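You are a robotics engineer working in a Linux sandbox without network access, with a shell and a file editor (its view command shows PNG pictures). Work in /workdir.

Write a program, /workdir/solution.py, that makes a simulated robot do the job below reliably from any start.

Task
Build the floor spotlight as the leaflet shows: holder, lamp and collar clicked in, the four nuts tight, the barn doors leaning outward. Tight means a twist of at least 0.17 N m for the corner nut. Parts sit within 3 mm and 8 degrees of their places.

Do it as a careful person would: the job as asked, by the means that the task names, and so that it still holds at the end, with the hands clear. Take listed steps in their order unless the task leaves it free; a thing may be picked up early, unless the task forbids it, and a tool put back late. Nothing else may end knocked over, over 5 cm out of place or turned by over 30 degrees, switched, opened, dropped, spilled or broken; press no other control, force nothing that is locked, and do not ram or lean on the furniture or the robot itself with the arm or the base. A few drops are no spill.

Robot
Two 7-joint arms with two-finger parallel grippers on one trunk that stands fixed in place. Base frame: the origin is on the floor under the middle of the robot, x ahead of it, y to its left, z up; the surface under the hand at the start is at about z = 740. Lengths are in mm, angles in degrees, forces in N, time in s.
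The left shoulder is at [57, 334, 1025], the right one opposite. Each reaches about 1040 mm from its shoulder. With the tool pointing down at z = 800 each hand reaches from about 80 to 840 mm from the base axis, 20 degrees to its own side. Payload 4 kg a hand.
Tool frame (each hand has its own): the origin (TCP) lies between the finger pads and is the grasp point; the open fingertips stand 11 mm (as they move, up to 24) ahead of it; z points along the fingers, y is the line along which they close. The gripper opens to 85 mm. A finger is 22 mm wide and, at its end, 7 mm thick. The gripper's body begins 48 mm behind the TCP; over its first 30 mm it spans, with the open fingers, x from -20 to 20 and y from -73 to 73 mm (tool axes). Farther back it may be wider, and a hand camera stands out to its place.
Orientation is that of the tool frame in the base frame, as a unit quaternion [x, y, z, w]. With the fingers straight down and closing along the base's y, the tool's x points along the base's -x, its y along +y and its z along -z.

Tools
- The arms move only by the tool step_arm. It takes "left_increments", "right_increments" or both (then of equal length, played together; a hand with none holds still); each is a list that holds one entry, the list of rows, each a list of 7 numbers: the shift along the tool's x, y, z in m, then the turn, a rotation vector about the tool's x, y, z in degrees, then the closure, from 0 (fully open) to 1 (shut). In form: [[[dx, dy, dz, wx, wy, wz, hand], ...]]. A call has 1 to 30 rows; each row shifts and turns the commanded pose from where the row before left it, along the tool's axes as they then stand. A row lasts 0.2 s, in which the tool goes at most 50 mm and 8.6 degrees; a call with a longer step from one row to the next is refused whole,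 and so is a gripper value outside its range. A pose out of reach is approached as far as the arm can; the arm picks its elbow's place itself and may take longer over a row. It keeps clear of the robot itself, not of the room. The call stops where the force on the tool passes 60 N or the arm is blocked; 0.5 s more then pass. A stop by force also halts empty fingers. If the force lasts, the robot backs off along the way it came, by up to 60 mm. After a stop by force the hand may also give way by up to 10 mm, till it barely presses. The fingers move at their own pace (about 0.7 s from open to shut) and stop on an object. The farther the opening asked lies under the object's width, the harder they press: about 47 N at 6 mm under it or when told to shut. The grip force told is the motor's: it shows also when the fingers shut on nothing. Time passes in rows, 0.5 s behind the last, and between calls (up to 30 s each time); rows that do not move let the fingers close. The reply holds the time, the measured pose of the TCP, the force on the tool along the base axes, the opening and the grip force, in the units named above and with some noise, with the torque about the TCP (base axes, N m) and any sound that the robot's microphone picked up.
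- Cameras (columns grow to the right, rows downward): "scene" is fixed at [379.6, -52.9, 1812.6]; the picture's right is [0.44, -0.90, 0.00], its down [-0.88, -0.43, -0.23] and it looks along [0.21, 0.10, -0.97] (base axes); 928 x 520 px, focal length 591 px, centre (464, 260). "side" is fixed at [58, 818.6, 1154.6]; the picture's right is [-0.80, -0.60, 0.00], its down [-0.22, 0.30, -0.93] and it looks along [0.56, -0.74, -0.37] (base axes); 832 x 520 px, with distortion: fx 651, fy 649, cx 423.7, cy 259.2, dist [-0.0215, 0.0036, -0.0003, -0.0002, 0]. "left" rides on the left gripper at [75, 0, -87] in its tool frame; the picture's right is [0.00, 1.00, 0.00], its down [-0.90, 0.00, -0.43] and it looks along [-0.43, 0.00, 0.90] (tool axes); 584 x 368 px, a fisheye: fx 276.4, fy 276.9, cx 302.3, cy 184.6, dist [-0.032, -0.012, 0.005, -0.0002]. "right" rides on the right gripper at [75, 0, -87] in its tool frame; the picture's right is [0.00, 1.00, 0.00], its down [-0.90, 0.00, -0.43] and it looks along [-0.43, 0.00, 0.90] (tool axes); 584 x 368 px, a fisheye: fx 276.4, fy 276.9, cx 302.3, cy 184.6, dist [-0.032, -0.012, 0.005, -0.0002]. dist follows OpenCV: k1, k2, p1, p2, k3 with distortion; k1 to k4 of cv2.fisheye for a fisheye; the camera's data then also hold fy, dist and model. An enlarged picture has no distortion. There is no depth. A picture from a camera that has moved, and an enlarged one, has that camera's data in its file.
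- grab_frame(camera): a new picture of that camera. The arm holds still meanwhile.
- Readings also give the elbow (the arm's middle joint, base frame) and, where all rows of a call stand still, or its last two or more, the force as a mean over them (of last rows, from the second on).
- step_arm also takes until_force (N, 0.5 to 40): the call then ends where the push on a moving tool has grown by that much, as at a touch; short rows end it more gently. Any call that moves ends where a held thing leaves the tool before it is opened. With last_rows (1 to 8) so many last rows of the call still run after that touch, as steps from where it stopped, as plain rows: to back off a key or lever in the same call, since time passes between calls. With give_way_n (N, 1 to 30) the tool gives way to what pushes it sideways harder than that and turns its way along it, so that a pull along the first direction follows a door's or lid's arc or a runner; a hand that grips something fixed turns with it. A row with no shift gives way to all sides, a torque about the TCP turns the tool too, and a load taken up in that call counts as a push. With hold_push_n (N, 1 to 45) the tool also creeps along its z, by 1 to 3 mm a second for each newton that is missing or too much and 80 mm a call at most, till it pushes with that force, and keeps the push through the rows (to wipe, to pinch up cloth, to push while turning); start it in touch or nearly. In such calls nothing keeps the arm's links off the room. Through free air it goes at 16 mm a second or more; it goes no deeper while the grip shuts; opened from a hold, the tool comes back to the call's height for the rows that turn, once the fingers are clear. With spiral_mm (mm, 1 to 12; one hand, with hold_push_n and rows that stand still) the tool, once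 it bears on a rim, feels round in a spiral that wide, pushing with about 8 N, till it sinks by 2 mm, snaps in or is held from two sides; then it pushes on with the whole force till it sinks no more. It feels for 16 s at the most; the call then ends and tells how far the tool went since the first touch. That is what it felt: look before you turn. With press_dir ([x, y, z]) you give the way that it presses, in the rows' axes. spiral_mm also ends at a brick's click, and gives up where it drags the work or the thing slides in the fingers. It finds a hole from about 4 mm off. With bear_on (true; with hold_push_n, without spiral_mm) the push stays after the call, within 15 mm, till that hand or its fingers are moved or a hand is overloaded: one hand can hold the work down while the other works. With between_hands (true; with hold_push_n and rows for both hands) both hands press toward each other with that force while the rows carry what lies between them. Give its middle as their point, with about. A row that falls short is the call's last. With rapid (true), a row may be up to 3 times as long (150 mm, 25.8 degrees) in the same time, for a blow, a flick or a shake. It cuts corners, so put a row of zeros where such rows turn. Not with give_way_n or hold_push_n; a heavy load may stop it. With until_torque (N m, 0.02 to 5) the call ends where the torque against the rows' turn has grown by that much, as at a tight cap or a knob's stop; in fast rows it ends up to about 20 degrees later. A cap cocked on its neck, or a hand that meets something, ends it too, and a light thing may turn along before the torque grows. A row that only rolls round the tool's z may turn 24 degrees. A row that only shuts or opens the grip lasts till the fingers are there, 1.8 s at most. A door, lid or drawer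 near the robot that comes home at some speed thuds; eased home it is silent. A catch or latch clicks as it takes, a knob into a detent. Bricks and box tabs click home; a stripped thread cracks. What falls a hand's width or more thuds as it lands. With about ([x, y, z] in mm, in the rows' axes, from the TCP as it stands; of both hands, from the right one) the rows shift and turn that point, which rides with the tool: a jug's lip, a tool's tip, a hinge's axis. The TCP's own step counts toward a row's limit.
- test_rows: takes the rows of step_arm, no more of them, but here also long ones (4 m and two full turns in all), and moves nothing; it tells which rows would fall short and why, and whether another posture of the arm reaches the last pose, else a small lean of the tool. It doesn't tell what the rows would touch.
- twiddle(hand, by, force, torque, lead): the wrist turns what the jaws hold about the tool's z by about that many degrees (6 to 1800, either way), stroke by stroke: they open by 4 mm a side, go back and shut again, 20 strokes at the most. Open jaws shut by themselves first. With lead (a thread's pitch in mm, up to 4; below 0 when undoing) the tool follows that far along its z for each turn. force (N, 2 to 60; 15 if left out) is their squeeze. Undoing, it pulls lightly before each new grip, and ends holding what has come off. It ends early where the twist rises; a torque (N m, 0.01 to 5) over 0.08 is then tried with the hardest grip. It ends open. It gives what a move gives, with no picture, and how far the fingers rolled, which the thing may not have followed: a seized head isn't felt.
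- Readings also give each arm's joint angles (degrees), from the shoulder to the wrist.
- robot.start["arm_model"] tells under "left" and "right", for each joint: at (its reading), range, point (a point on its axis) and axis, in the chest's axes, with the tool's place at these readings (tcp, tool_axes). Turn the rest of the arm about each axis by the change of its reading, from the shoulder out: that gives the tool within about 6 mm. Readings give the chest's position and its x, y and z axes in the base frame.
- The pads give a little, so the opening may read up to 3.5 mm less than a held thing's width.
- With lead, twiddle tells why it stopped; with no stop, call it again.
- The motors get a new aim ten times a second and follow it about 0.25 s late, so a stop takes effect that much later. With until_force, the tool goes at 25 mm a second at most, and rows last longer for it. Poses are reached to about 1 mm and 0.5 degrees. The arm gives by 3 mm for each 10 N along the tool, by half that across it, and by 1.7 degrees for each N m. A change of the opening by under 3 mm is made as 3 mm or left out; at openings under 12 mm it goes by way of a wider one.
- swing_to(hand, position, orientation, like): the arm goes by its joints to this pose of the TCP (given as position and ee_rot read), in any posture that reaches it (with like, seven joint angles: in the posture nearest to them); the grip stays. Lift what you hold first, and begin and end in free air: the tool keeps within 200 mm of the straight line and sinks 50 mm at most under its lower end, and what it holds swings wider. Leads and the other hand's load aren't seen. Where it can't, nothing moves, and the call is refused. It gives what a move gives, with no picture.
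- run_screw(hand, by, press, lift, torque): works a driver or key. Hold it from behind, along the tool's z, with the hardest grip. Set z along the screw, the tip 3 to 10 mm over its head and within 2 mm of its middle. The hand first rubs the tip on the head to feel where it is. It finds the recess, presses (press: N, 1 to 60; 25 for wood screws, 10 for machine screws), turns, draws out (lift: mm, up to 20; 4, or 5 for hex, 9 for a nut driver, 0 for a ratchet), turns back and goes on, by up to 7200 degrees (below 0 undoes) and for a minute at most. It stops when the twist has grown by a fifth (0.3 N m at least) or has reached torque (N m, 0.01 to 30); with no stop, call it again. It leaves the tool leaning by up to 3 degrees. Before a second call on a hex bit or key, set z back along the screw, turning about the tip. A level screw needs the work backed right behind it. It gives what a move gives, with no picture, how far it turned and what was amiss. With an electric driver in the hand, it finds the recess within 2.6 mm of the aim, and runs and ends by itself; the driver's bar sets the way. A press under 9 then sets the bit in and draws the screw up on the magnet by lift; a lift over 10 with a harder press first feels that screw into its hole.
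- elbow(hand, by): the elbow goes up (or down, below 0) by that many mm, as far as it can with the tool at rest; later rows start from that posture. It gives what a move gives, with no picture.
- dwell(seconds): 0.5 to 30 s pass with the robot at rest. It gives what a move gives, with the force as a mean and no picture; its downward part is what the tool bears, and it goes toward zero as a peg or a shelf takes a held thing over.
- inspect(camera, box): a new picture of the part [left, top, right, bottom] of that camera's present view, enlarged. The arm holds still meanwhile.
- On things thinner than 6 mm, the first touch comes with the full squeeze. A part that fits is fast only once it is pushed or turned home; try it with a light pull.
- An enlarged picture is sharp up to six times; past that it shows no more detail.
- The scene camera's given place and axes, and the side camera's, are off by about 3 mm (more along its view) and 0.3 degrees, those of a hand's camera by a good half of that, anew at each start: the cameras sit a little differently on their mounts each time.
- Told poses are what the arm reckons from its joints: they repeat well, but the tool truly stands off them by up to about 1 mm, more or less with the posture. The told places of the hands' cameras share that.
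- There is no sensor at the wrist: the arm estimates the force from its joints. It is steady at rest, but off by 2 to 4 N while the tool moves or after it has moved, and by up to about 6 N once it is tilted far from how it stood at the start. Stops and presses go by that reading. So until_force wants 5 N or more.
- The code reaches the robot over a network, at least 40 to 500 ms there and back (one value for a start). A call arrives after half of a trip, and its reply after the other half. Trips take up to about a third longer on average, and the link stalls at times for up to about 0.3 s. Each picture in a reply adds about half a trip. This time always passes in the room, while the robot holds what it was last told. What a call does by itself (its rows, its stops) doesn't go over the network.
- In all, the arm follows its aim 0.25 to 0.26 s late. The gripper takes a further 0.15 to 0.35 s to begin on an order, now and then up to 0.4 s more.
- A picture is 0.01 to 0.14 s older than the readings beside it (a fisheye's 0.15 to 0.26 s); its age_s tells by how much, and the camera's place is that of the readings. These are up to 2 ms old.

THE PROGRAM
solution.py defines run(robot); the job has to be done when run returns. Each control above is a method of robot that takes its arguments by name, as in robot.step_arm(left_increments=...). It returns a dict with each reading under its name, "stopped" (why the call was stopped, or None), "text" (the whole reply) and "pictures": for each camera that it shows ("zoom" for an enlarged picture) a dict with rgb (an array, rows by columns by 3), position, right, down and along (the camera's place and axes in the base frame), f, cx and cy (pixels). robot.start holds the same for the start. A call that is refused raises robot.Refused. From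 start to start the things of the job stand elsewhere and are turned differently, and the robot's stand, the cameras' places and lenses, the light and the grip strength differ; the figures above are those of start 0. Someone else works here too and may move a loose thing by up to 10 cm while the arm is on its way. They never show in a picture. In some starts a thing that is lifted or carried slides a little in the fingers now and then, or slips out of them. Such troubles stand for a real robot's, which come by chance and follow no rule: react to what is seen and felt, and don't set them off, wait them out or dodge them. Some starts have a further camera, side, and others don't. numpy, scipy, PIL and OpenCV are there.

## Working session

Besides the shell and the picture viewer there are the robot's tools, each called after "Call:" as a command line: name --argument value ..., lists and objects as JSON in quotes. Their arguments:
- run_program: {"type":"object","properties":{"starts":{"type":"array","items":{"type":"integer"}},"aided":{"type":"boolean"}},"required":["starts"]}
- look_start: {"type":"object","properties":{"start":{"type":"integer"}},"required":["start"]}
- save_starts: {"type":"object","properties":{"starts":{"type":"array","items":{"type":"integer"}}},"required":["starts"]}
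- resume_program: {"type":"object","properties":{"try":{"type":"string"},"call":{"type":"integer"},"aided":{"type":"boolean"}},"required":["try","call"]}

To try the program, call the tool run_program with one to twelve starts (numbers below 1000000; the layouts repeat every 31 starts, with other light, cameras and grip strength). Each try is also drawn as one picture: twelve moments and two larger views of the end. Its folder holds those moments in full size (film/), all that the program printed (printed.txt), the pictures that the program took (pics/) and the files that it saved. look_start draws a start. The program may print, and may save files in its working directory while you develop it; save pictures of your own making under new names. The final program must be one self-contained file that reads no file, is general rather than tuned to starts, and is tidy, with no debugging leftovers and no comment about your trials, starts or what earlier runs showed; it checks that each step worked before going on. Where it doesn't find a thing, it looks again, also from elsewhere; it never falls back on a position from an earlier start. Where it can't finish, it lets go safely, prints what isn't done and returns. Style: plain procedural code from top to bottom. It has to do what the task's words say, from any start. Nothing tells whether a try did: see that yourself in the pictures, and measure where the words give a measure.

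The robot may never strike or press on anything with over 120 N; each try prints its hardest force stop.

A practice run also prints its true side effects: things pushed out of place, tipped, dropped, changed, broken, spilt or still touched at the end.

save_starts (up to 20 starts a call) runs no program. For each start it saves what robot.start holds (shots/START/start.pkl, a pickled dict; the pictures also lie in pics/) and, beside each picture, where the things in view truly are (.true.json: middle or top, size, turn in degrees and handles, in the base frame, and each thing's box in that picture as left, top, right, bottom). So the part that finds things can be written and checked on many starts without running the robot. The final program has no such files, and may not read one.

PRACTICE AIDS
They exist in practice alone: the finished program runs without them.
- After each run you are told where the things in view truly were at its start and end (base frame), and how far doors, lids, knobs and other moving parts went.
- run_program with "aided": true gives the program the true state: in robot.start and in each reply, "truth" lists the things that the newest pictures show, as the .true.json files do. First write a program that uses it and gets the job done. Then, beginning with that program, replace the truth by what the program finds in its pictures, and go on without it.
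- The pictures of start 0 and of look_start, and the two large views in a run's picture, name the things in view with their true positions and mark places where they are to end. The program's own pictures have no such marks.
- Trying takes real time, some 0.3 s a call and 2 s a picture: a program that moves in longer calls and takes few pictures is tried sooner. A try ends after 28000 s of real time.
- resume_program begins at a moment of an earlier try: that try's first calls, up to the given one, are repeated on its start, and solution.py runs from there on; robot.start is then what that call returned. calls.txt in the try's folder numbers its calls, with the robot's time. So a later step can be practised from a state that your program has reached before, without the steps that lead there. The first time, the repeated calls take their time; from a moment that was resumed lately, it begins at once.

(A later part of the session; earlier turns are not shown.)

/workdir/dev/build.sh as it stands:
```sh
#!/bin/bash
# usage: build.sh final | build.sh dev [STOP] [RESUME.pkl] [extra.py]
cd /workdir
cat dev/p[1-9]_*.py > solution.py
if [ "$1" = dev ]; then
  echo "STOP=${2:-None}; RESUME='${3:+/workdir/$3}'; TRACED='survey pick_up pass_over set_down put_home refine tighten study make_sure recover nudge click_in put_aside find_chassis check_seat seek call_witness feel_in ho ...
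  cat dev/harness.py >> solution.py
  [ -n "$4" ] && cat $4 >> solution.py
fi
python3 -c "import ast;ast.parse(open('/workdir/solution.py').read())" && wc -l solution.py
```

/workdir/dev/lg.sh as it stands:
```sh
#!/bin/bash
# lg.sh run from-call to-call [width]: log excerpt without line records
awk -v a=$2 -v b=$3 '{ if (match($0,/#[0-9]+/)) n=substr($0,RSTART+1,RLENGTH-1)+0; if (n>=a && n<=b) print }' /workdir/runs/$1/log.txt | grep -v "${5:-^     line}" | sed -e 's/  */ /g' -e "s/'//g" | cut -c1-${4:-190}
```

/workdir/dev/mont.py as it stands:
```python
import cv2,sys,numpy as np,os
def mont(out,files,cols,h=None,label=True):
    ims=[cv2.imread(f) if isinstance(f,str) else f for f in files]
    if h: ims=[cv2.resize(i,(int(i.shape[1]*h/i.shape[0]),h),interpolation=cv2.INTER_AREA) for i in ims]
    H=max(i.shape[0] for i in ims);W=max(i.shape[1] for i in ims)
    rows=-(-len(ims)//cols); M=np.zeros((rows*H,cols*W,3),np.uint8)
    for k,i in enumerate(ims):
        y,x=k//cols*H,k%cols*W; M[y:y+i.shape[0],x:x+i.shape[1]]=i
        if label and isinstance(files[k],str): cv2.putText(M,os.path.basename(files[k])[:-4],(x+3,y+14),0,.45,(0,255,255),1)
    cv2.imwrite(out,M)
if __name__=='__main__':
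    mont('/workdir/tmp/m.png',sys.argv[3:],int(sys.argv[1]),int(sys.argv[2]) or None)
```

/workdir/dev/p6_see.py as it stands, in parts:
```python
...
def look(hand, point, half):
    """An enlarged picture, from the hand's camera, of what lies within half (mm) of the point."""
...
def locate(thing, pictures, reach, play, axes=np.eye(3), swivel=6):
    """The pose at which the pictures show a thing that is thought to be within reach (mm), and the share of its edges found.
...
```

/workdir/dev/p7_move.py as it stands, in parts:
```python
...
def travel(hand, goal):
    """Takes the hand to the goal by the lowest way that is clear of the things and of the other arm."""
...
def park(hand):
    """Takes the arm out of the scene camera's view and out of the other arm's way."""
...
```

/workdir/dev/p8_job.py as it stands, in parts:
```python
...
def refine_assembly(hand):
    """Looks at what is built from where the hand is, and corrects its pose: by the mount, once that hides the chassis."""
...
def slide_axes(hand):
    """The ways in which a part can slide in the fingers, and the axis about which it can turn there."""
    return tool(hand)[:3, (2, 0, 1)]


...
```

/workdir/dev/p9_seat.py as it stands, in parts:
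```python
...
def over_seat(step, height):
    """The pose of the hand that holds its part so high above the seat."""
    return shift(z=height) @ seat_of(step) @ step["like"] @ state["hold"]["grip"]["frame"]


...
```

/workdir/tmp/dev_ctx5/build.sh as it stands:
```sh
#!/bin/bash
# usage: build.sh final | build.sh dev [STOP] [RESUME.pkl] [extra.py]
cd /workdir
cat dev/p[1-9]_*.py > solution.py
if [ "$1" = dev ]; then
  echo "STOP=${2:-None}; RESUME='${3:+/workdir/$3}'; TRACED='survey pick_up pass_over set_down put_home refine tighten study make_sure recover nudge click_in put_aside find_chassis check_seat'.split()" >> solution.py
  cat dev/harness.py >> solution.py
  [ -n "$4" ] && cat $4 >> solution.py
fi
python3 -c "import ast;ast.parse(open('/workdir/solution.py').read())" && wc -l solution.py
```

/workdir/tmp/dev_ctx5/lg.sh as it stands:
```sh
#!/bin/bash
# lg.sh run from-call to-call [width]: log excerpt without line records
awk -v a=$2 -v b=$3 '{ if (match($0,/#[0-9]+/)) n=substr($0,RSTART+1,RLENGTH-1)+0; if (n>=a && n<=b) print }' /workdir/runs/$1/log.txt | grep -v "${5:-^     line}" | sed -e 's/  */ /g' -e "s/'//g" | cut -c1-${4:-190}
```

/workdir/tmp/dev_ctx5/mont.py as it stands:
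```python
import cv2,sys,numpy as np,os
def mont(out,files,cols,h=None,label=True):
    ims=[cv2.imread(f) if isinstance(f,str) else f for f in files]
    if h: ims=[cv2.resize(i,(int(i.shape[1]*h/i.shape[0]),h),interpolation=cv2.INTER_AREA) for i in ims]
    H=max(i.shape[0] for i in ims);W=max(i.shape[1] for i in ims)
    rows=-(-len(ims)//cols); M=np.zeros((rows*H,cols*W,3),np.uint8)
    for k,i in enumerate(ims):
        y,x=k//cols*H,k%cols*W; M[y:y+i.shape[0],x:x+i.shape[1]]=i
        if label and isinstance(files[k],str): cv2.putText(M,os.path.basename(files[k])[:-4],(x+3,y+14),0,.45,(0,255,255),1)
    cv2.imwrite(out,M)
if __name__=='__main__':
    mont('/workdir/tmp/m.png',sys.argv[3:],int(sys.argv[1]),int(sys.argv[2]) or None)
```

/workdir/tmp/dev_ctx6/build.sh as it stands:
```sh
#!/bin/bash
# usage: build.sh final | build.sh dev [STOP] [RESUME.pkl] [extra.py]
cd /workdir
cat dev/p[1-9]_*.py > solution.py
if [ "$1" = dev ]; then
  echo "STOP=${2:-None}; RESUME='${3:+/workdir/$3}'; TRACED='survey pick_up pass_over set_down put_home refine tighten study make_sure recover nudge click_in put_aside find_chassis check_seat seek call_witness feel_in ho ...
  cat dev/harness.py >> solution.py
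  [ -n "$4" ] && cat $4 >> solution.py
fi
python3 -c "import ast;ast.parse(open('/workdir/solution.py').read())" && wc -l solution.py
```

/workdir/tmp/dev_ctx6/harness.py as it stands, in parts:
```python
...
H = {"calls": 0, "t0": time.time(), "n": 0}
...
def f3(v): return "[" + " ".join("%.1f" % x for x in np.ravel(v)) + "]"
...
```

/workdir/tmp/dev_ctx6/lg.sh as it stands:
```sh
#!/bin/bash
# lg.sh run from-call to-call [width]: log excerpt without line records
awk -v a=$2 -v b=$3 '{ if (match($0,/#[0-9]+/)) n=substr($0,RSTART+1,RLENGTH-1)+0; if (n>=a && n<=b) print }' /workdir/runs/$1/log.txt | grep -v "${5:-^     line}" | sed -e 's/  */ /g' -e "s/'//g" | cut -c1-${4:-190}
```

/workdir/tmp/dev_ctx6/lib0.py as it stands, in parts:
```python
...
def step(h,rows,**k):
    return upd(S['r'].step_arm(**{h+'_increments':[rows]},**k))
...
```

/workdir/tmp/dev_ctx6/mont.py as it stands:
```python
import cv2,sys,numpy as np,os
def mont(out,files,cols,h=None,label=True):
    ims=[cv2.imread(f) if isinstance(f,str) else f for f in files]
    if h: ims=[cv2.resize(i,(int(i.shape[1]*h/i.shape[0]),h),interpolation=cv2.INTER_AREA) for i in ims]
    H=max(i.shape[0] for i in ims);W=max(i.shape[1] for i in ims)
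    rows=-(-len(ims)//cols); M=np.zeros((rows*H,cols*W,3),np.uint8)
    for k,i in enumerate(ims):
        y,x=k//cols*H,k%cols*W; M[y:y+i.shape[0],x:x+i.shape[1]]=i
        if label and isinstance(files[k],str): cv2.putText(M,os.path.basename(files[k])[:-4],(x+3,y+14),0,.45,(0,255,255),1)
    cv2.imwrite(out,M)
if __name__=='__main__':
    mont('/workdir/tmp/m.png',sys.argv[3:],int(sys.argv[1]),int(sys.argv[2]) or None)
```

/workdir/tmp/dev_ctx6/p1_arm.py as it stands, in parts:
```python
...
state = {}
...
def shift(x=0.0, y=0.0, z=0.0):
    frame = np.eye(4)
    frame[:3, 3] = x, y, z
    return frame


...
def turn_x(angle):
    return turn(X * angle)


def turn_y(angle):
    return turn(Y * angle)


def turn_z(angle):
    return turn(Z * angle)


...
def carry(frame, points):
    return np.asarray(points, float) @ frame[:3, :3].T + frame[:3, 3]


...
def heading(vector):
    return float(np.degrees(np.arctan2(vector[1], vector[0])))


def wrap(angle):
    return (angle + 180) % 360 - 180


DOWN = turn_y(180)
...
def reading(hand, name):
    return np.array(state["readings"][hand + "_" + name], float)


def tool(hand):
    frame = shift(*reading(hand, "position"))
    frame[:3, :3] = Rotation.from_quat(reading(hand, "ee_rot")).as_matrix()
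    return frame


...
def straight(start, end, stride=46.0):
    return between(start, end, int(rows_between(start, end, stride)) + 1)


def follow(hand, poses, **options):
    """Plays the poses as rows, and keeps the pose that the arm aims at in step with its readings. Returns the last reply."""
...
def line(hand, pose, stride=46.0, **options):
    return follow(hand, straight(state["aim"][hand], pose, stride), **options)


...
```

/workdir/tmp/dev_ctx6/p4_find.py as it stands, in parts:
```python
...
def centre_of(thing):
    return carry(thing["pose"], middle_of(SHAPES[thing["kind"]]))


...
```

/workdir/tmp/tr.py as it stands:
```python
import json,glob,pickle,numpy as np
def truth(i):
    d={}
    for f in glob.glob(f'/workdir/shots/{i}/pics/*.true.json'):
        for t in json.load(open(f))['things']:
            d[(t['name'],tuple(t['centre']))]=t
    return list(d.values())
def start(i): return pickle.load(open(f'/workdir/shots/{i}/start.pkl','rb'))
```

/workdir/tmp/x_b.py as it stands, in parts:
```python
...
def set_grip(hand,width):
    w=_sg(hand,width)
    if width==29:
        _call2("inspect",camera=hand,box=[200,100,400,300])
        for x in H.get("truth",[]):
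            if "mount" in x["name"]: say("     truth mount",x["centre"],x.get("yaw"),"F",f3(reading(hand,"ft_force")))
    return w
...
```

```bash
cd /workdir; awk '/> tighten/{on=1} on' runs/027_start24/log.txt | grep -v "^     line" | sed -e 's/  */ /g' -e 's/ o0.*_/ /' | cut -c1-130 | head -64
```

```text
 > tighten #88 t122 real148
 truth mount [669.0, -44.0, 861.0] -9.0 F [1.7 1.7 0.7]
 travel right [613.2 -82.5 922.8] ways 1 lack 0 err [0.5 -0.4 -0.9] [0.2 -0.1 0.0] q3 -49 6s
 locate mount 0.85 at [669.7 -42.7 861.4] moved [0.9 -0.1 0.2] [0.0 -0.0 0.1] 021.jpg 0.1s
 truth off [-0.7 -1.3 -0.4] tilt 0 mine 0 yaw -9.0 mine 171
 locate nut 0.92 at [614.3 -82.6 875.6] moved [0.1 0.1 -0.0] [0.0 0.0 -0.0] 022.jpg 0.0s
 #97 t135 step_arm {'until_force': 8} [614.2 -83.0 898.0] F [1.1 -0.9 3.0] w 30.0 
 truth mount [669.0, -44.0, 861.0] -9.0 F [0.9 1.0 1.9]
 truth mount [669.0, -44.0, 861.0] -9.0 F [1.7 1.3 3.1]
 truth mount [669.0, -44.0, 861.0] -9.0 F [0.1 1.6 0.7]
 truth mount [669.0, -44.0, 861.0] -9.0 F [1.1 -0.4 1.8]
 truth mount [669.0, -44.0, 861.0] -9.0 F [0.1 0.5 -0.1]
 truth mount [669.0, -44.0, 861.0] -9.0 F [1.1 1.3 2.1]
 truth mount [669.0, -44.0, 861.0] -9.0 F [0.8 1.9 1.7]
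 truth mount [669.0, -44.0, 861.0] -9.0 F [0.4 0.5 2.2]
 truth mount [669.0, -44.0, 861.0] -9.0 F [0.2 0.9 2.5]
 > holds_twist #142 t250 real315
 nut dwell w 28.8 F [1.3 1.5 2.4] T [-0.42, 0.04, -0.04]
 nut step_arm w 21.6 F [1.5 3.0 2.5] T [-0.22, -0.19, 0.1]
 shut right 21.6 F [1.5 3.0 2.5]
 nut step_arm w 21.6 F [0.6 2.7 1.5] T [-0.22, -0.21, 0.36]
 nut dwell w 21.6 F [0.6 1.7 2.5] T [-0.53, 0.04, 0.13]
 nut step_arm w 22.0 F [0.5 1.0 1.2] T [-0.21, -0.06, 0.31]
 nut dwell w 22.0 F [0.5 1.2 1.1] T [-0.1, -0.12, 0.17]
 nut step_arm w 21.6 F [1.1 1.7 0.2] T [-0.05, 0.06, 0.08]
 nut step_arm w 21.2 F [1.8 1.1 -1.3] T [-0.14, 0.15, 0.33]
 nut dwell w 21.2 F [0.8 0.7 -1.3] T [-0.25, 0.32, 0.2]
 nut step_arm w 21.6 F [0.3 0.4 1.6] T [-0.53, 0.04, 0.31]
 nut dwell w 21.6 F [0.4 -1.1 2.7] T [-0.43, -0.14, 0.2]
 nut step_arm w 22.0 F [-1.2 -1.2 0.7] T [-0.24, -0.03, 0.25]
 nut dwell w 22.0 F [-1.3 -0.4 0.8] T [-0.34, 0.27, 0.01]
 holds False
 truth mount [669.0, -44.0, 861.0] -10.0 F [1.5 1.3 0.4]
 > holds_twist #160 t285 real369
 nut dwell w 28.8 F [1.1 1.3 2.0] T [-0.25, 0.07, 0.0]
 nut step_arm w 21.6 F [0.6 0.2 2.6] T [-0.13, 0.02, 0.0]
 shut right 21.6 F [0.6 0.2 2.6]
 nut step_arm w 21.2 F [-1.2 0.6 2.9] T [-0.38, 0.22, 0.31]
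 nut dwell w 21.2 F [0.9 1.9 2.6] T [-0.16, 0.08, 0.12]
 nut step_arm w 22.0 F [-0.3 -0.6 1.7] T [-0.26, 0.11, 0.21]
 nut step_arm w 22.0 F [0.4 -1.2 -3.8] T [-0.12, -0.22, 0.14]
 nut step_arm w 21.6 F [-1.4 -1.2 -3.4] T [-0.35, -0.05, 0.04]
 nut step_arm w 21.6 F [-1.0 -1.0 -1.3] T [-0.19, 0.04, 0.27]
 nut dwell w 21.6 F [-1.6 -1.2 -0.2] T [-0.21, 0.24, 0.15]
 nut step_arm w 22.0 F [-1.5 -1.7 -2.2] T [-0.21, 0.08, 0.29]
 nut dwell w 22.0 F [-1.8 -1.1 -3.3] T [-0.16, -0.1, 0.08]
 holds False
 truth mount [669.0, -44.0, 861.0] -10.0 F [0.8 0.1 2.0]
 > holds_twist #176 t316 real419
 nut dwell w 28.8 F [0.7 0.8 1.5] T [-0.21, 0.07, 0.0]
 nut step_arm w 21.6 F [0.7 1.3 1.6] T [-0.4, -0.02, 0.02]
 shut right 21.6 F [0.7 1.3 1.6]
 nut step_arm w 21.2 F [1.5 1.9 2.5] T [-0.28, 0.22, 0.22]
 nut step_arm w 21.6 F [0.8 -0.6 4.5] T [0.0, 0.07, 0.23]
 nut dwell w 21.6 F [1.8 0.2 4.4] T [-0.13, 0.17, -0.09]
 nut step_arm w 22.0 F [0.9 2.8 2.0] T [-0.11, 0.14, 0.36]
 nut dwell w 22.0 F [0.4 4.9 1.2] T [-0.19, 0.24, 0.12]
 nut step_arm w 21.6 F [1.0 2.1 0.9] T [-0.38, 0.12, 0.19]
 nut step_arm w 21.2 F [0.6 -0.1 1.5] T [-0.29, -0.13, 0.17]
 nut step_arm w 22.0 F [0.5 0.9 1.5] T [-0.1, 0.1, 0.11]
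 holds False
 truth mount [669.0, -44.0, 861.0] -10.0 F [2.0 1.3 1.2]
 > holds_twist #191 t342 real463
 nut dwell w 29.2 F [2.1 1.6 1.0] T [-0.4, 0.21, -0.04]
```

```bash
cd /workdir && dev/lg.sh 027_start19 26 112 150 | sed -e 's/step_arm //' -e 's/(right hand).*//' -e 's/(left hand).*//' -e 's/ o0.*_/ /' | grep -v travel | head -70
```

```text
STEP 0 holder #27
 plan 5.9 first:left lean30 w24 gap8 gc0.4 down:left lean30 w24 gap22 gc0.4 0.7s
 > refine #30 t57 real62
 locate holder 0.68 at [813.8 -7.5 752.2] moved [-3.3 4.5 0.2] [-0.1 -0.1 -0.0] 001.jpg 0.0s
 truth off [-0.8 -0.5 -0.2] tilt 0 mine 0 yaw 16.0 mine -0
STEP 0 holder #32
 plan 3.0 first:left lean30 w24 gap8 gc0.4 down:left lean30 w24 gap18 gc0.4 0.6s
 > pick_up #32 t58 real65
 locate holder 0.86 at [813.6 -7.7 752.3] moved [-0.1 -0.2 0.1] [0.1 0.1 -0.0] 002.jpg 0.0s
 truth off [-0.6 -0.3 -0.3] tilt 0 mine 0 yaw 16.0 mine -60
 #38 t68 {until_force: 8} [808.8 1.0 765.9] F [-0.4 0.3 0.3] w 32.3 
 shut left 23.7 F [-0.1 0.3 0.7]
 locate holder 0.72 at [813.5 -7.7 791.4] moved [-0.0 0.2 -0.3] [-0.3 -0.1 0.0] 003.jpg 0.0s
 truth off [-0.5 -0.3 -0.4] tilt 0 mine 0 yaw 16.0 mine -61
STEP 0 holder #42
 plan 2.2 first:left lean180 w24 gap0 gc0.4 down:left lean30 w24 gap17 gc0.4 0.5s
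 > set_down #42 t74 real79
 #44 t84 {until_force: 6} [596.1 -331.9 766.5] F [0.2 -1.2 -0.2] w 23.7 stopped in row 10 
STEP 0 holder #46
 plan 1.3 first:right lean0 w24 gap24 gc0.4 last:right lean0 w24 gap7 gc0.4 0.3s
 > refine #51 t106 real110
 locate holder 0.89 at [599.5 -340.0 752.0] moved [-0.5 -0.0 0.0] [0.1 0.1 0.2] 004.jpg 0.0s
 truth off [0.5 0.0 -0.0] tilt 0 mine 0 yaw 16.0 mine -60
STEP 0 holder #53
 plan -1.7 first:right lean0 w24 gap24 gc0.4 last:right lean0 w24 gap7 gc0.4 0.4s
 > pick_up #53 t108 real112
 locate holder 0.81 at [599.3 -339.9 752.0] moved [-0.1 0.1 -0.0] [0.0 0.1 0.0] 005.jpg 0.0s
 truth off [0.7 -0.1 0.0] tilt 0 mine 0 yaw 16.0 mine 120
 #59 t117 {until_force: 8} [599.3 -340.1 767.9] F [1.2 1.0 1.3] w 32.0 
 shut right 24.0 F [1.3 1.4 1.3]
 locate holder 0.75 at [599.6 -340.2 791.4] moved [0.1 -0.3 -0.4] [0.0 0.1 0.0] 006.jpg 0.0s
 truth off [1.4 0.2 0.6] tilt 0 mine 0 yaw 16.0 mine 120
STEP 0 holder #63
 plan 0.0 last:right lean1 w24 gap7 gc0.4 0.0s
 > put_home #63 t122 real126
 locate holder 0.76 at [686.2 -74.4 901.5] moved [-0.2 0.5 0.1] [-0.2 0.0 0.0] 007.jpg 0.1s
 truth off [-0.2 0.4 0.5] tilt 0 mine 1 yaw 75.0 mine 179
 locate chassis 0.66 at [684.6 -75.9 804.9] moved [-1.7 -0.7 -0.7] [0.1 0.0 0.0] 008.jpg 0.3s
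 #71 t138 {until_force: 10} [684.7 -76.0 826.6] F [0.3 0.0 1.6] w 24.0 
 locate chassis 0.75 at [684.4 -76.0 804.7] moved [-0.2 -0.1 -0.2] [-0.0 0.0 0.1] 009.jpg 0.1s
 locate holder 0.78 at [684.7 -75.6 810.0] moved [-0.3 0.3 0.1] [0.1 -0.2 0.0] 010.jpg 0.0s
 truth off [0.3 0.6 1.0] tilt 0 mine 0 yaw 75.0 mine 179
 > feel_in #73 t140 real156
 #75 t144 {until_force: 8} [684.8 -76.6 813.3] F [-1.0 0.6 1.7] w 24.0 
 #77 t147 {until_force: 6} [685.1 -75.3 808.2] F [0.1 1.1 1.3] w 24.0 stopped in row 7 
 #78 t153 {hold_push_n: 10.0} [685.1 -75.6 807.4] F [-3.4 0.0 9.8] w 24.0 
 #81 t158 {until_force: 6} [685.0 -75.4 807.8] F [0.3 1.6 1.0] w 24.0 stopped in row 8 
 #82 t164 {hold_push_n: 10.0} [684.9 -76.0 807.1] F [-3.1 -0.2 10.7] w 24.0 
 > check_seat #85 t168 real201
 locate chassis 0.74 at [684.6 -76.0 804.8] moved [0.2 0.0 0.1] [-0.0 0.0 -0.1] 011.jpg 0.1s
 locate holder 0.86 at [685.2 -75.6 791.5] moved [0.6 0.4 3.4] [0.1 1.4 -0.0] 012.jpg 0.0s
 truth off [0.8 0.6 1.5] tilt 2 mine 1 yaw 75.0 mine 179
 locate holder 0.85 at [685.2 -75.6 791.5] moved [0.6 0.7 3.5] [-1.2 1.4 0.1] 013.jpg 0.0s
 truth off [0.8 0.6 1.5] tilt 2 mine 1 yaw 75.0 mine 179
 locate holder 0.85 at [685.2 -75.6 791.5] moved [0.7 1.0 3.5] [-2.6 1.4 0.2] 014.jpg 0.0s
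 truth off [0.8 0.6 1.5] tilt 2 mine 1 yaw 75.0 mine 179
 locate holder 0.86 at [685.3 -75.6 791.8] moved [0.4 0.2 1.7] [0.1 1.6 0.0] 015.jpg 0.0s
 truth off [0.7 0.6 1.2] tilt 2 mine 1 yaw 75.0 mine 179
 locate holder 0.87 at [685.5 -75.6 792.1] moved [0.6 0.2 2.0] [0.2 1.8 0.5] 016.jpg 0.1s
 truth off [0.5 0.6 0.9] tilt 2 mine 2 yaw 75.0 mine 180
 !! check_seat the holder is not in its seat
 !! put_home the holder is not in its seat
 > recover #87 t169 real204
STEP 0 holder #88
 plan 1.6 first:right lean2 w24 gap7 gc0.4 last:right lean0 w24 gap7 gc0.4 0.5s
 > refine #90 t180 real210
 locate holder 0.89 at [685.2 -75.7 792.2] moved [-0.3 -0.1 0.1] [-0.0 -0.0 0.1] 017.jpg 0.0s
 truth off [0.8 0.7 0.8] tilt 2 mine 2 yaw 75.0 mine 180
STEP 0 holder #92
 plan -1.4 first:right lean2 w24 gap7 gc0.4 last:right lean0 w24 gap7 gc0.4 0.5s
```

```bash
cd /workdir && for s in 7 8 14 18 22 19; do echo == $s; awk '/^STEP/{on=($2==0)} on' runs/027_start$s/log.txt | awk '/locate chassis/{c=$0} /locate holder/{h=$0; getline; t=$0} /> feel_in/{print c; print h; print t} /until_force.: 6|hold_push/{print} /> check_seat/{cs=1} cs&&/truth/{print "  after",h,t; cs=0}' | sed -e 's/  */ /g' -e 's/step_arm //' -e 's/stopped in row.*//' -e 's/moved [^o]*o0[^ ]* [0-9.]*s//' -e 's/yaw.*//' -e "s/'//g" | cut -c1-120; done
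```

```text
== 7
 locate chassis 0.73 at [593.0 -31.3 805.5] 
 locate holder 0.61 at [592.6 -31.3 812.2] 
 truth off [0.4 0.3 -0.2] tilt 0 mine 0 
 #55 t90 {until_force: 6} [589.9 -32.3 808.2] F [0.7 -1.6 -0.1] w 24.0 
 #56 t96 {hold_push_n: 10.0} [589.8 -31.8 806.4] F [-1.9 -1.0 9.9] w 24.0 
 #59 t100 {until_force: 6} [589.7 -31.8 806.4] F [2.8 -3.7 -1.3] w 24.0 
 #60 t106 {hold_push_n: 10.0} [589.7 -31.7 806.1] F [-0.2 -1.5 10.4] w 24.0 
 after locate holder 0.76 at [593.2 -31.4 789.0]  truth off [0.8 0.4 -0.0] tilt 0 mine 0 
 #79 t140 {until_force: 6} [593.3 -29.4 824.7] F [-0.2 -2.7 -0.5] w 0.0 
 #80 t142 {hold_push_n: 12.0} [593.5 -29.2 824.7] F [-4.2 -3.8 12.7] w 0.0 
 #81 t144 {hold_push_n: 12.0} [593.5 -29.2 824.7] F [-4.2 -3.8 12.6] w 0.0 
 #82 t146 {hold_push_n: 18.0} [593.2 -29.4 821.7] F [-6.2 -3.7 16.8] w 0.0 heard: snap
== 8
 locate chassis 0.71 at [702.3 119.2 805.6] 
 locate holder 0.71 at [703.0 119.1 810.8] 
 truth off [0.0 -0.1 0.2] tilt 1 mine 0 
 #54 t80 {until_force: 6} [702.5 118.3 808.6] F [2.2 0.5 1.1] w 23.9 
 #55 t86 {hold_push_n: 10.0} [702.2 118.3 807.9] F [-1.7 0.9 10.5] w 23.9 
 #58 t90 {until_force: 6} [702.2 119.1 808.1] F [2.0 -1.5 1.5] w 23.9 
 #59 t95 {hold_push_n: 10.0} [701.9 118.8 807.5] F [-0.4 0.9 10.7] w 23.9 
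 after locate holder 0.77 at [702.6 119.3 790.6]  truth off [-0.6 -0.3 0.4] tilt 1 mine 1 
 #74 t110 {until_force: 6} [702.7 120.0 826.7] F [1.4 0.8 0.3] w 0.0 
 #75 t112 {hold_push_n: 12.0} [703.8 120.3 826.4] F [0.8 0.7 11.7] w 0.0 
 #76 t114 {hold_push_n: 12.0} [702.6 120.0 825.9] F [-0.4 0.0 10.3] w 0.0 
 #77 t116 {hold_push_n: 18.0} [703.1 120.0 825.2] F [0.5 2.4 17.9] w 0.0 
 #78 t118 {hold_push_n: 18.0} [702.6 119.8 824.8] F [-0.6 2.7 17.8] w 0.0 
 #79 t119 {hold_push_n: 24.0} [702.2 119.8 821.6] F [-1.7 0.1 22.3] w 0.0 heard: snap
== 14
 locate chassis 0.73 at [618.2 6.2 805.4] 
 locate holder 0.78 at [617.8 5.7 810.6] 
 truth off [0.2 0.3 0.4] tilt 1 mine 0 
 #55 t83 {until_force: 6} [619.2 5.5 807.7] F [0.0 -1.6 1.5] w 23.5 
 #56 t88 {hold_push_n: 10.0} [618.4 5.7 805.9] F [-3.5 1.6 10.1] w 23.5 
 after locate holder 0.86 at [618.5 6.1 789.1]  truth off [-0.5 -0.1 -0.1] tilt 0 mine 0 
 #71 t102 {until_force: 6} [618.8 6.1 825.4] F [1.2 -1.3 0.6] w 0.0 
 #72 t104 {hold_push_n: 12.0} [620.2 6.4 825.0] F [-1.0 1.7 11.7] w 0.0 
 #73 t106 {hold_push_n: 12.0} [618.5 5.8 824.3] F [-0.5 1.7 9.8] w 0.0 
 #74 t108 {hold_push_n: 18.0} [618.3 6.0 821.8] F [-3.9 3.7 18.5] w 0.0 heard: snap
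== 18
 #43 t66 {until_force: 6} [609.7 459.5 768.2] F [-1.4 0.2 -2.2] w 23.9 
 locate chassis 0.69 at [644.9 -24.4 806.3] 
 locate holder 0.80 at [644.6 -24.0 811.7] 
 truth off [0.4 -0.0 -0.7] tilt 0 mine 0 
 #73 t107 {until_force: 6} [645.0 -25.1 808.6] F [0.8 -2.0 0.4] w 23.9 
 #74 t113 {hold_push_n: 10.0} [645.2 -24.9 807.9] F [-2.6 1.7 9.8] w 23.9 
 #77 t116 {until_force: 6} [645.2 -24.2 808.1] F [0.7 -0.4 -0.3] w 23.9 
 #78 t122 {hold_push_n: 10.0} [645.1 -24.0 806.6] F [-1.3 0.7 9.6] w 23.9 
 after locate holder 0.79 at [644.9 -24.5 790.4]  truth off [0.1 -0.5 -0.4] tilt 1 mine 0 
 #97 t153 {until_force: 6} [644.3 -23.5 825.2] F [-0.9 -0.4 -1.6] w 0.0 
 #98 t154 {hold_push_n: 12.0} [644.8 -22.3 824.9] F [-5.0 -0.1 12.6] w 0.0 
 #99 t156 {hold_push_n: 12.0} [644.5 -23.7 824.4] F [-4.5 0.0 10.4] w 0.0 
 #100 t158 {hold_push_n: 18.0} [644.5 -23.9 821.4] F [-6.2 -0.3 16.1] w 0.0 heard: snap
== 22
 locate chassis 0.76 at [662.4 -73.8 805.2] 
 locate holder 0.70 at [662.9 -73.5 810.6] 
 truth off [-0.9 -0.5 -0.6] tilt 0 mine 0 
 #55 t81 {until_force: 6} [662.1 -74.0 807.4] F [0.0 -0.6 2.1] w 24.0 
 #56 t87 {hold_push_n: 10.0} [662.4 -74.2 806.1] F [-2.7 -2.5 10.8] w 24.0 
 after locate holder 0.89 at [662.2 -73.8 788.8]  truth off [0.8 -0.2 0.2] tilt 0 mine 0 
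 #71 t100 {until_force: 6} [662.5 -74.4 824.0] F [1.0 -0.5 0.0] w 0.0 
 #72 t102 {hold_push_n: 12.0} [662.9 -73.2 823.8] F [-2.3 -1.1 11.6] w 0.0 
 #73 t103 {hold_push_n: 12.0} [662.8 -74.2 822.4] F [-1.5 -1.0 10.4] w 0.0 heard: snap
== 19
 #44 t84 {until_force: 6} [596.1 -331.9 766.5] F [0.2 -1.2 -0.2] w 23.7 
 locate chassis 0.75 at [684.4 -76.0 804.7] 
 locate holder 0.78 at [684.7 -75.6 810.0] 
 truth off [0.3 0.6 1.0] tilt 0 mine 0 
 #77 t147 {until_force: 6} [685.1 -75.3 808.2] F [0.1 1.1 1.3] w 24.0 
 #78 t153 {hold_push_n: 10.0} [685.1 -75.6 807.4] F [-3.4 0.0 9.8] w 24.0 
 #81 t158 {until_force: 6} [685.0 -75.4 807.8] F [0.3 1.6 1.0] w 24.0 
 #82 t164 {hold_push_n: 10.0} [684.9 -76.0 807.1] F [-3.1 -0.2 10.7] w 24.0 
 after locate holder 0.86 at [685.2 -75.6 791.5]  truth off [0.8 0.6 1.5] tilt 2 mine 1 
 locate chassis 0.74 at [684.3 -76.1 804.9] 
 locate holder 0.85 at [685.5 -76.2 811.7] 
 truth off [-0.5 -0.8 0.3] tilt 1 mine 1 
 #129 t246 {until_force: 6} [686.2 -76.3 807.1] F [1.7 1.9 2.3] w 24.0 
 #130 t252 {hold_push_n: 10.0} [685.8 -76.1 806.5] F [-3.1 0.0 11.2] w 24.0 
 #133 t256 {until_force: 6} [686.2 -76.0 807.0] F [2.0 2.0 3.0] w 24.0 
 #134 t262 {hold_push_n: 10.0} [685.9 -76.1 806.5] F [-3.2 -0.7 11.3] w 24.0 
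 after locate holder 0.88 at [686.6 -74.9 792.4]  truth off [-0.6 -1.1 -0.4] tilt 0 mine 0 
 locate chassis 0.74 at [684.5 -76.1 804.6] 
 locate holder 0.85 at [686.4 -75.3 811.1] 
 truth off [-1.4 -0.7 -0.1] tilt 0 mine 0 
 #186 t355 {until_force: 6} [685.5 -75.5 808.2] F [0.8 0.3 1.3] w 24.0 
 #187 t361 {hold_push_n: 10.0} [685.3 -75.7 807.7] F [-2.6 -0.5 11.0] w 24.0 
 #190 t366 {until_force: 6} [685.4 -75.9 808.0] F [1.8 1.0 1.1] w 24.0 
 #191 t372 {hold_push_n: 10.0} [685.3 -75.9 807.9] F [-1.7 0.2 10.1] w 24.0 
 after locate holder 0.88 at [687.0 -74.8 792.2]  truth off [-1.0 -0.2 -0.2] tilt 0 mine 0 
 locate chassis 0.73 at [684.4 -76.1 804.9] 
 locate holder 0.84 at [686.6 -75.3 812.3] 
 truth off [-0.6 -0.7 -0.3] tilt 0 mine 0 
 #239 t457 {until_force: 6} [685.1 -76.0 807.2] F [0.6 1.7 3.1] w 23.7 
 #240 t462 {hold_push_n: 10.0} [684.8 -75.9 806.5] F [-3.1 -0.1 10.7] w 23.7 
 #243 t467 {until_force: 6} [684.6 -75.7 806.8] F [0.3 1.1 0.9] w 23.7 
 #244 t473 {hold_push_n: 10.0} [684.4 -75.8 806.3] F [-3.0 0.0 10.1] w 23.7 
 after locate holder 0.85 at [686.2 -75.0 792.2]  truth off [-1.2 -1.0 0.8] tilt 3 mine 3 
```

```bash
cd /workdir && python3 - <<'EOF'
import sys; sys.path.insert(0,'tmp')
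from tr import truth
for i,y in ((16,176),(3,120)):
    c=[t for t in truth(i) if 'chassis' in t['name']][0]
    yaw=c.get('yaw',c.get('turn')); print(i,yaw,(y-yaw)%30,(y-yaw)%45,(y-yaw)%22.5)
for i,d in ((19,166),(19,76),(8,340),(8,250),(7,71),(18,71),(14,-22),(22,220)): print(i,d%30,d%45,d%22.5)
EOF
awk '/^STEP/{on=($2==0)} on' runs/027_start19/log.txt | grep -A3 "> check_seat" | grep truth | cut -c1-90; grep -h "holder" runs/015_start0/printed.txt | head -3; python3 - <<'EOF'
import cv2,numpy as np
a=cv2.imread('/workdir/runs/026_start8/o0101_014.jpg'); print(a.shape); h=a.shape[0]; k=h/520
cr=[a[int((y-35)*k):int((y+35)*k),int((x-35)*k):int((x+35)*k)] for x,y in ((222,317),(745,303))]
cv2.imwrite('/workdir/tmp/m.png',np.hstack([cv2.normalize(cv2.resize(c,(400,400),interpolation=cv2.INTER_CUBIC),None,0,255,cv2.NORM_MINMAX) for c in cr]))
EOF
```

```text
16 -51.0 17.0 2.0 2.0
3 -50.0 20.0 35.0 12.5
19 16 31 8.5
19 16 31 8.5
8 10 25 2.5
8 10 25 2.5
7 11 26 3.5
18 11 26 3.5
14 8 23 0.5
22 10 40 17.5
        truth off [0.8 0.6 1.5] tilt 2 mine 1 yaw 75.0 mine 179
(584, 1752, 3)
```

View /workdir/tmp/m.png

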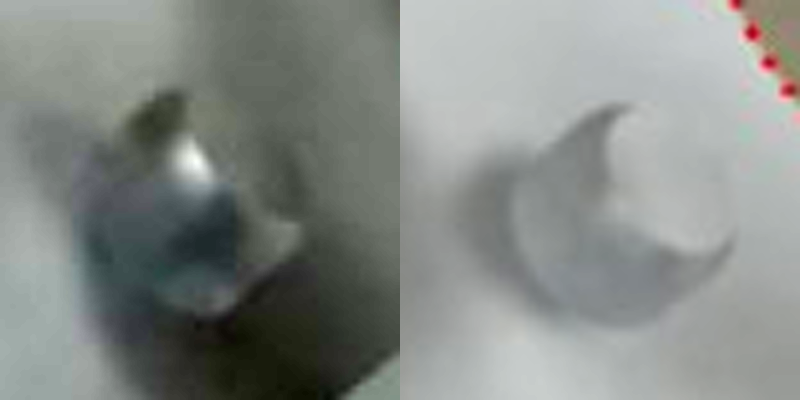

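```bash
cd /workdir && cat > tmp/x_c.py <<'EOF'
MOST=0; LIMIT=800
def feel_in(step):
    hand, goal, depth = state["hold"]["hand"], over_seat(step, step["proud"]), step["entry"] - step["proud"]
    line(hand, shift(z=depth + 6) @ goal, 3, until_force=8)
    def rel(): return f3((tool(hand)-goal)[:3,3])
    for count in range(10):
        above, inside, below = (shift(z=height) @ goal for height in (depth + 4, depth - 7, -11))
        line(hand, above); line(hand, above)
        follow(hand, straight(state["aim"][hand], inside, 1.3) + straight(inside, below, 1.5), until_force=6)
        a=rel()
        base=shift(z=tool(hand)[2,3]-goal[2,3])@goal
        follow(hand,[shift(*carry(turn_z(45 * row), X * 1.6 * np.sin(np.pi * row / 24))-Z*(0.3+row/20)) @ base for row in range(25)])
        b=rel(); f=f3(reading(hand,"ft_force"))
        line(hand, shift(z=-10)@state["aim"][hand],1.3,until_force=5)
        c=rel()
        set_grip(hand,30); look(hand,tool(hand)[:3,3],40)
        t=[(x["centre"],x.get("tilt"),x.get("yaw")) for x in H["truth"] if "holder" in x["name"]]
        print(count,a,b,f,c,t,state["clicks"])
        if state["clicks"]: break
        line(hand,state["aim"][hand]@turn_z(-6)); set_grip(hand,0)
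    raise KeyboardInterrupt
EOF
dev/build.sh dev "" runs/027_start19/ck0063.pkl tmp/x_c.py
```

```text
2208 solution.py
```

Call:
resume_program --try "027_start19" --call 63 --aided true

```text
start 19: the program ran to its end; ended at 337 s after 110 calls; force stops 0; side effects: sp holder is still touched; picture: runs/028_start19/film.png
truly, at the start (base frame, mm): spotlight chassis middle [685.0, -76.0, 806.0], turned -91.0 degrees; reflector middle [737.0, 227.0, 755.0], turned -65.0 degrees; spill ring middle [628.0, 299.0, 750.0], turned 6.0 degrees; louvred panel middle [579.0, 117.0, 786.0], turned -91.0 degrees; plain panel middle [621.0, 116.0, 786.0], turned -91.0 degrees; louvred panel middle [663.0, 116.0, 786.0], turned -91.0 degrees; plain panel middle [705.0, 115.0, 786.0], turned -91.0 degrees; lens mount middle [701.0, -273.0, 754.0], turned 105.0 degrees; stepped lens middle [537.0, -191.0, 749.0], turned -112.0 degrees; amber filter middle [548.0, -455.0, 752.0], turned -118.0 degrees; barn door leaf middle [829.0, 201.0, 744.0], turned -124.0 degrees; barn door leaf middle [555.0, 7.0, 744.0], turned -20.0 degrees; barn door leaf middle [752.0, 317.0, 744.0], turned 28.0 degrees; barn door leaf middle [517.0, 162.0, 746.0], turned 121.0 degrees; lamp holder middle [813.0, -8.0, 752.0], turned 16.0 degrees; lamp capsule middle [940.0, 175.0, 747.0], turned -39.0 degrees
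truly, at the end (base frame, mm): spotlight chassis middle [685.0, -76.0, 806.0], turned -91.0 degrees; reflector middle [737.0, 227.0, 755.0], turned -65.0 degrees; spill ring middle [628.0, 299.0, 750.0], turned 6.0 degrees; louvred panel middle [579.0, 117.0, 786.0], turned -91.0 degrees; plain panel middle [621.0, 116.0, 786.0], turned -91.0 degrees; louvred panel middle [663.0, 116.0, 786.0], turned -91.0 degrees; plain panel middle [705.0, 115.0, 786.0], turned -91.0 degrees; lens mount middle [701.0, -273.0, 754.0], turned 105.0 degrees; stepped lens middle [537.0, -191.0, 749.0], turned -112.0 degrees; amber filter middle [548.0, -455.0, 752.0], turned -118.0 degrees; barn door leaf middle [829.0, 201.0, 744.0], turned -124.0 degrees; barn door leaf middle [555.0, 7.0, 744.0], turned -20.0 degrees; barn door leaf middle [752.0, 317.0, 744.0], turned 28.0 degrees; barn door leaf middle [517.0, 162.0, 746.0], turned 121.0 degrees; lamp holder middle [676.0, -76.0, 791.0], turned 26.0 degrees; lamp capsule middle [940.0, 175.0, 747.0], turned -39.0 degrees
0 [0.9 0.6 2.8] [-0.6 -0.6 1.9] [0.5 0.2 4.4] [-0.4 -0.2 1.5] [([685.0, -76.0, 793.0], 0, 76.0)] 0
1 [0.7 0.3 1.0] [-1.3 -0.5 0.9] [-0.1 2.1 5.0] [-0.8 -0.4 0.5] [([684.0, -76.0, 793.0], 1, 70.0)] 0
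2 [0.6 0.1 -0.8] [-0.9 -0.4 -0.9] [1.0 1.7 3.0] [-0.8 -0.3 -1.2] [([685.0, -76.0, 793.0], 3, 64.0)] 0
3 [0.6 0.7 -1.4] [-0.7 -0.7 -2.1] [1.4 0.9 3.6] [-0.5 -0.5 -2.4] [([684.0, -76.0, 793.0], 5, 58.0)] 0
4 [0.5 0.1 -2.3] [-0.7 -0.3 -2.9] [1.3 1.7 2.3] [-0.5 -0.1 -3.4] [([677.0, -77.0, 791.0], 40, 58.0)] 0
5 [-0.4 0.2 -2.4] [-0.0 -0.2 -3.5] [-2.1 1.0 0.7] [-0.1 -0.3 -3.5] [([677.0, -76.0, 791.0], 39, 52.0)] 0
6 [-0.2 -0.1 -3.5] [-0.7 0.3 -3.5] [-0.1 -0.4 4.2] [-0.9 0.2 -3.5] [([675.0, -75.0, 791.0], 38, 45.0)] 0
7 [-0.2 -0.0 -3.5] [-0.1 -0.5 -3.6] [1.0 1.9 3.8] [-0.2 -0.5 -3.6] [([676.0, -75.0, 791.0], 38, 42.0)] 0
8 [0.4 -0.1 -3.3] [-0.7 -0.1 -3.1] [1.5 1.4 4.7] [-0.9 -0.2 -3.1] [([675.0, -76.0, 791.0], 38, 34.0)] 0
9 [0.4 -0.2 -2.9] [-1.0 0.2 -3.0] [1.6 1.6 5.0] [-1.2 0.2 -3.0] [([676.0, -76.0, 791.0], 38, 27.0)] 0
calls 173 sim 337 real 525 cpu 2 steps 19
```

```bash
cd /workdir && cat > tmp/x_c.py <<'EOF'
MOST=0; LIMIT=800
def line_up(step):
    hand="right"; thing=state["hold"]["thing"]
    travel("right", shift(480,-20,1000)@turn_x(80)@DOWN)
    set_grip("left",85)
    c=centre_of(thing)
    for k,(a,d) in enumerate(((-95,60),(-60,60))):
        travel("left", shift(*c)@turn_x(a)@DOWN@shift(z=-d))
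        p=look("left",c,22); pose,s=locate(thing,[p],4,(2,2,2,2,2,2),slide_axes("left")[:,(1,2,0)],0)
        cv2.imwrite("under%d.png"%k,p["image"][...,::-1]); pickle.dump((p,pose),open("under%d.pkl"%k,"wb"))
    park("right")
    peg=carry(state["chassis"]["pose"],Z*38)
    for k,lean in enumerate((0,30)):
        travel("left", shift(*peg)@turn_z(heading(state["chassis"]["pose"][:3,0])%90//1*0+wrap(4*heading(state["chassis"]["pose"][:3,0]))/4)@turn_y(-lean)@DOWN@shift(z=-125-lean))
        refine_assembly("left")
        p=look("left",carry(state["chassis"]["pose"],Z*38),22)
        cv2.imwrite("peg%d.png"%k,p["image"][...,::-1]); pickle.dump((p,state["chassis"]["pose"]),open("peg%d.pkl"%k,"wb"))
    raise KeyboardInterrupt
EOF
dev/build.sh dev "" runs/027_start19/ck0063.pkl tmp/x_c.py
```

```text
2205 solution.py
```

Call:
resume_program --try "027_start19" --call 63 --aided true

```text
start 19: the program ran to its end; ended at 166 s after 14 calls; force stops 0; side effects: sp holder is still touched; picture: runs/029_start19/film.png
truly, at the start (base frame, mm): spotlight chassis middle [685.0, -76.0, 806.0], turned -91.0 degrees; reflector middle [737.0, 227.0, 755.0], turned -65.0 degrees; spill ring middle [628.0, 299.0, 750.0], turned 6.0 degrees; louvred panel middle [579.0, 117.0, 786.0], turned -91.0 degrees; plain panel middle [621.0, 116.0, 786.0], turned -91.0 degrees; louvred panel middle [663.0, 116.0, 786.0], turned -91.0 degrees; plain panel middle [705.0, 115.0, 786.0], turned -91.0 degrees; lens mount middle [701.0, -273.0, 754.0], turned 105.0 degrees; stepped lens middle [537.0, -191.0, 749.0], turned -112.0 degrees; amber filter middle [548.0, -455.0, 752.0], turned -118.0 degrees; barn door leaf middle [829.0, 201.0, 744.0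], turned -124.0 degrees; barn door leaf middle [555.0, 7.0, 744.0], turned -20.0 degrees; barn door leaf middle [752.0, 317.0, 744.0], turned 28.0 degrees; barn door leaf middle [517.0, 162.0, 746.0], turned 121.0 degrees; lamp holder middle [813.0, -8.0, 752.0], turned 16.0 degrees; lamp capsule middle [940.0, 175.0, 747.0], turned -39.0 degrees
truly, at the end (base frame, mm): spotlight chassis middle [685.0, -76.0, 806.0], turned -91.0 degrees; reflector middle [737.0, 227.0, 755.0], turned -65.0 degrees; spill ring middle [628.0, 299.0, 750.0], turned 6.0 degrees; louvred panel middle [579.0, 117.0, 786.0], turned -91.0 degrees; plain panel middle [621.0, 116.0, 786.0], turned -91.0 degrees; louvred panel middle [663.0, 116.0, 786.0], turned -91.0 degrees; plain panel middle [705.0, 115.0, 786.0], turned -91.0 degrees; lens mount middle [701.0, -273.0, 754.0], turned 105.0 degrees; stepped lens middle [537.0, -191.0, 749.0], turned -112.0 degrees; amber filter middle [548.0, -455.0, 752.0], turned -118.0 degrees; barn door leaf middle [829.0, 201.0, 744.0], turned -124.0 degrees; barn door leaf middle [555.0, 7.0, 744.0], turned -20.0 degrees; barn door leaf middle [752.0, 317.0, 744.0], turned 28.0 degrees; barn door leaf middle [517.0, 162.0, 746.0], turned 121.0 degrees; lamp holder middle [198.0, -707.0, 943.0], turned 6.0 degrees; lamp capsule middle [940.0, 175.0, 747.0], turned -39.0 degrees
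[ WARN:0@28.454] global loadsave.cpp:1063 imwrite_ Unsupported depth image for selected encoder is fallbacked to CV_8U.
holder: it found no way there; nothing moved
calls 76 sim 166 real 74 cpu 1 steps 19
```

```bash
cd /workdir && python3 dev/mont.py 4 400 runs/029_start19/under?.png runs/029_start19/peg?.png
```

```text
[ WARN:0@0.020] global loadsave.cpp:275 findDecoder imread_('runs/029_start19/peg?.png'): can't open/read file: check file path/integrity
Traceback (most recent call last):
  File "/workdir/dev/mont.py", line 12, in <module>
    mont('/workdir/tmp/m.png',sys.argv[3:],int(sys.argv[1]),int(sys.argv[2]) or None)
    ~~~~^^^^^^^^^^^^^^^^^^^^^^^^^^^^^^^^^^^^^^^^^^^^^^^^^^^^^^^^^^^^^^^^^^^^^^^^^^^^^
  File "/workdir/dev/mont.py", line 4, in mont
    if h: ims=[cv2.resize(i,(int(i.shape[1]*h/i.shape[0]),h),interpolation=cv2.INTER_AREA) for i in ims]
                                 ^^^^^^^
AttributeError: 'NoneType' object has no attribute 'shape'
```

View /workdir/tmp/m.png

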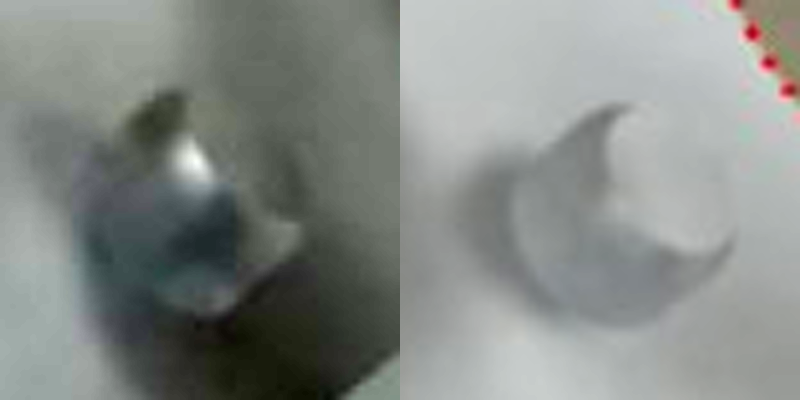

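```bash
cd /workdir && python3 dev/mont.py 4 400 runs/029_start19/under?.png runs/029_start19/o*_00[12].jpg
```

```text
(no output)
```

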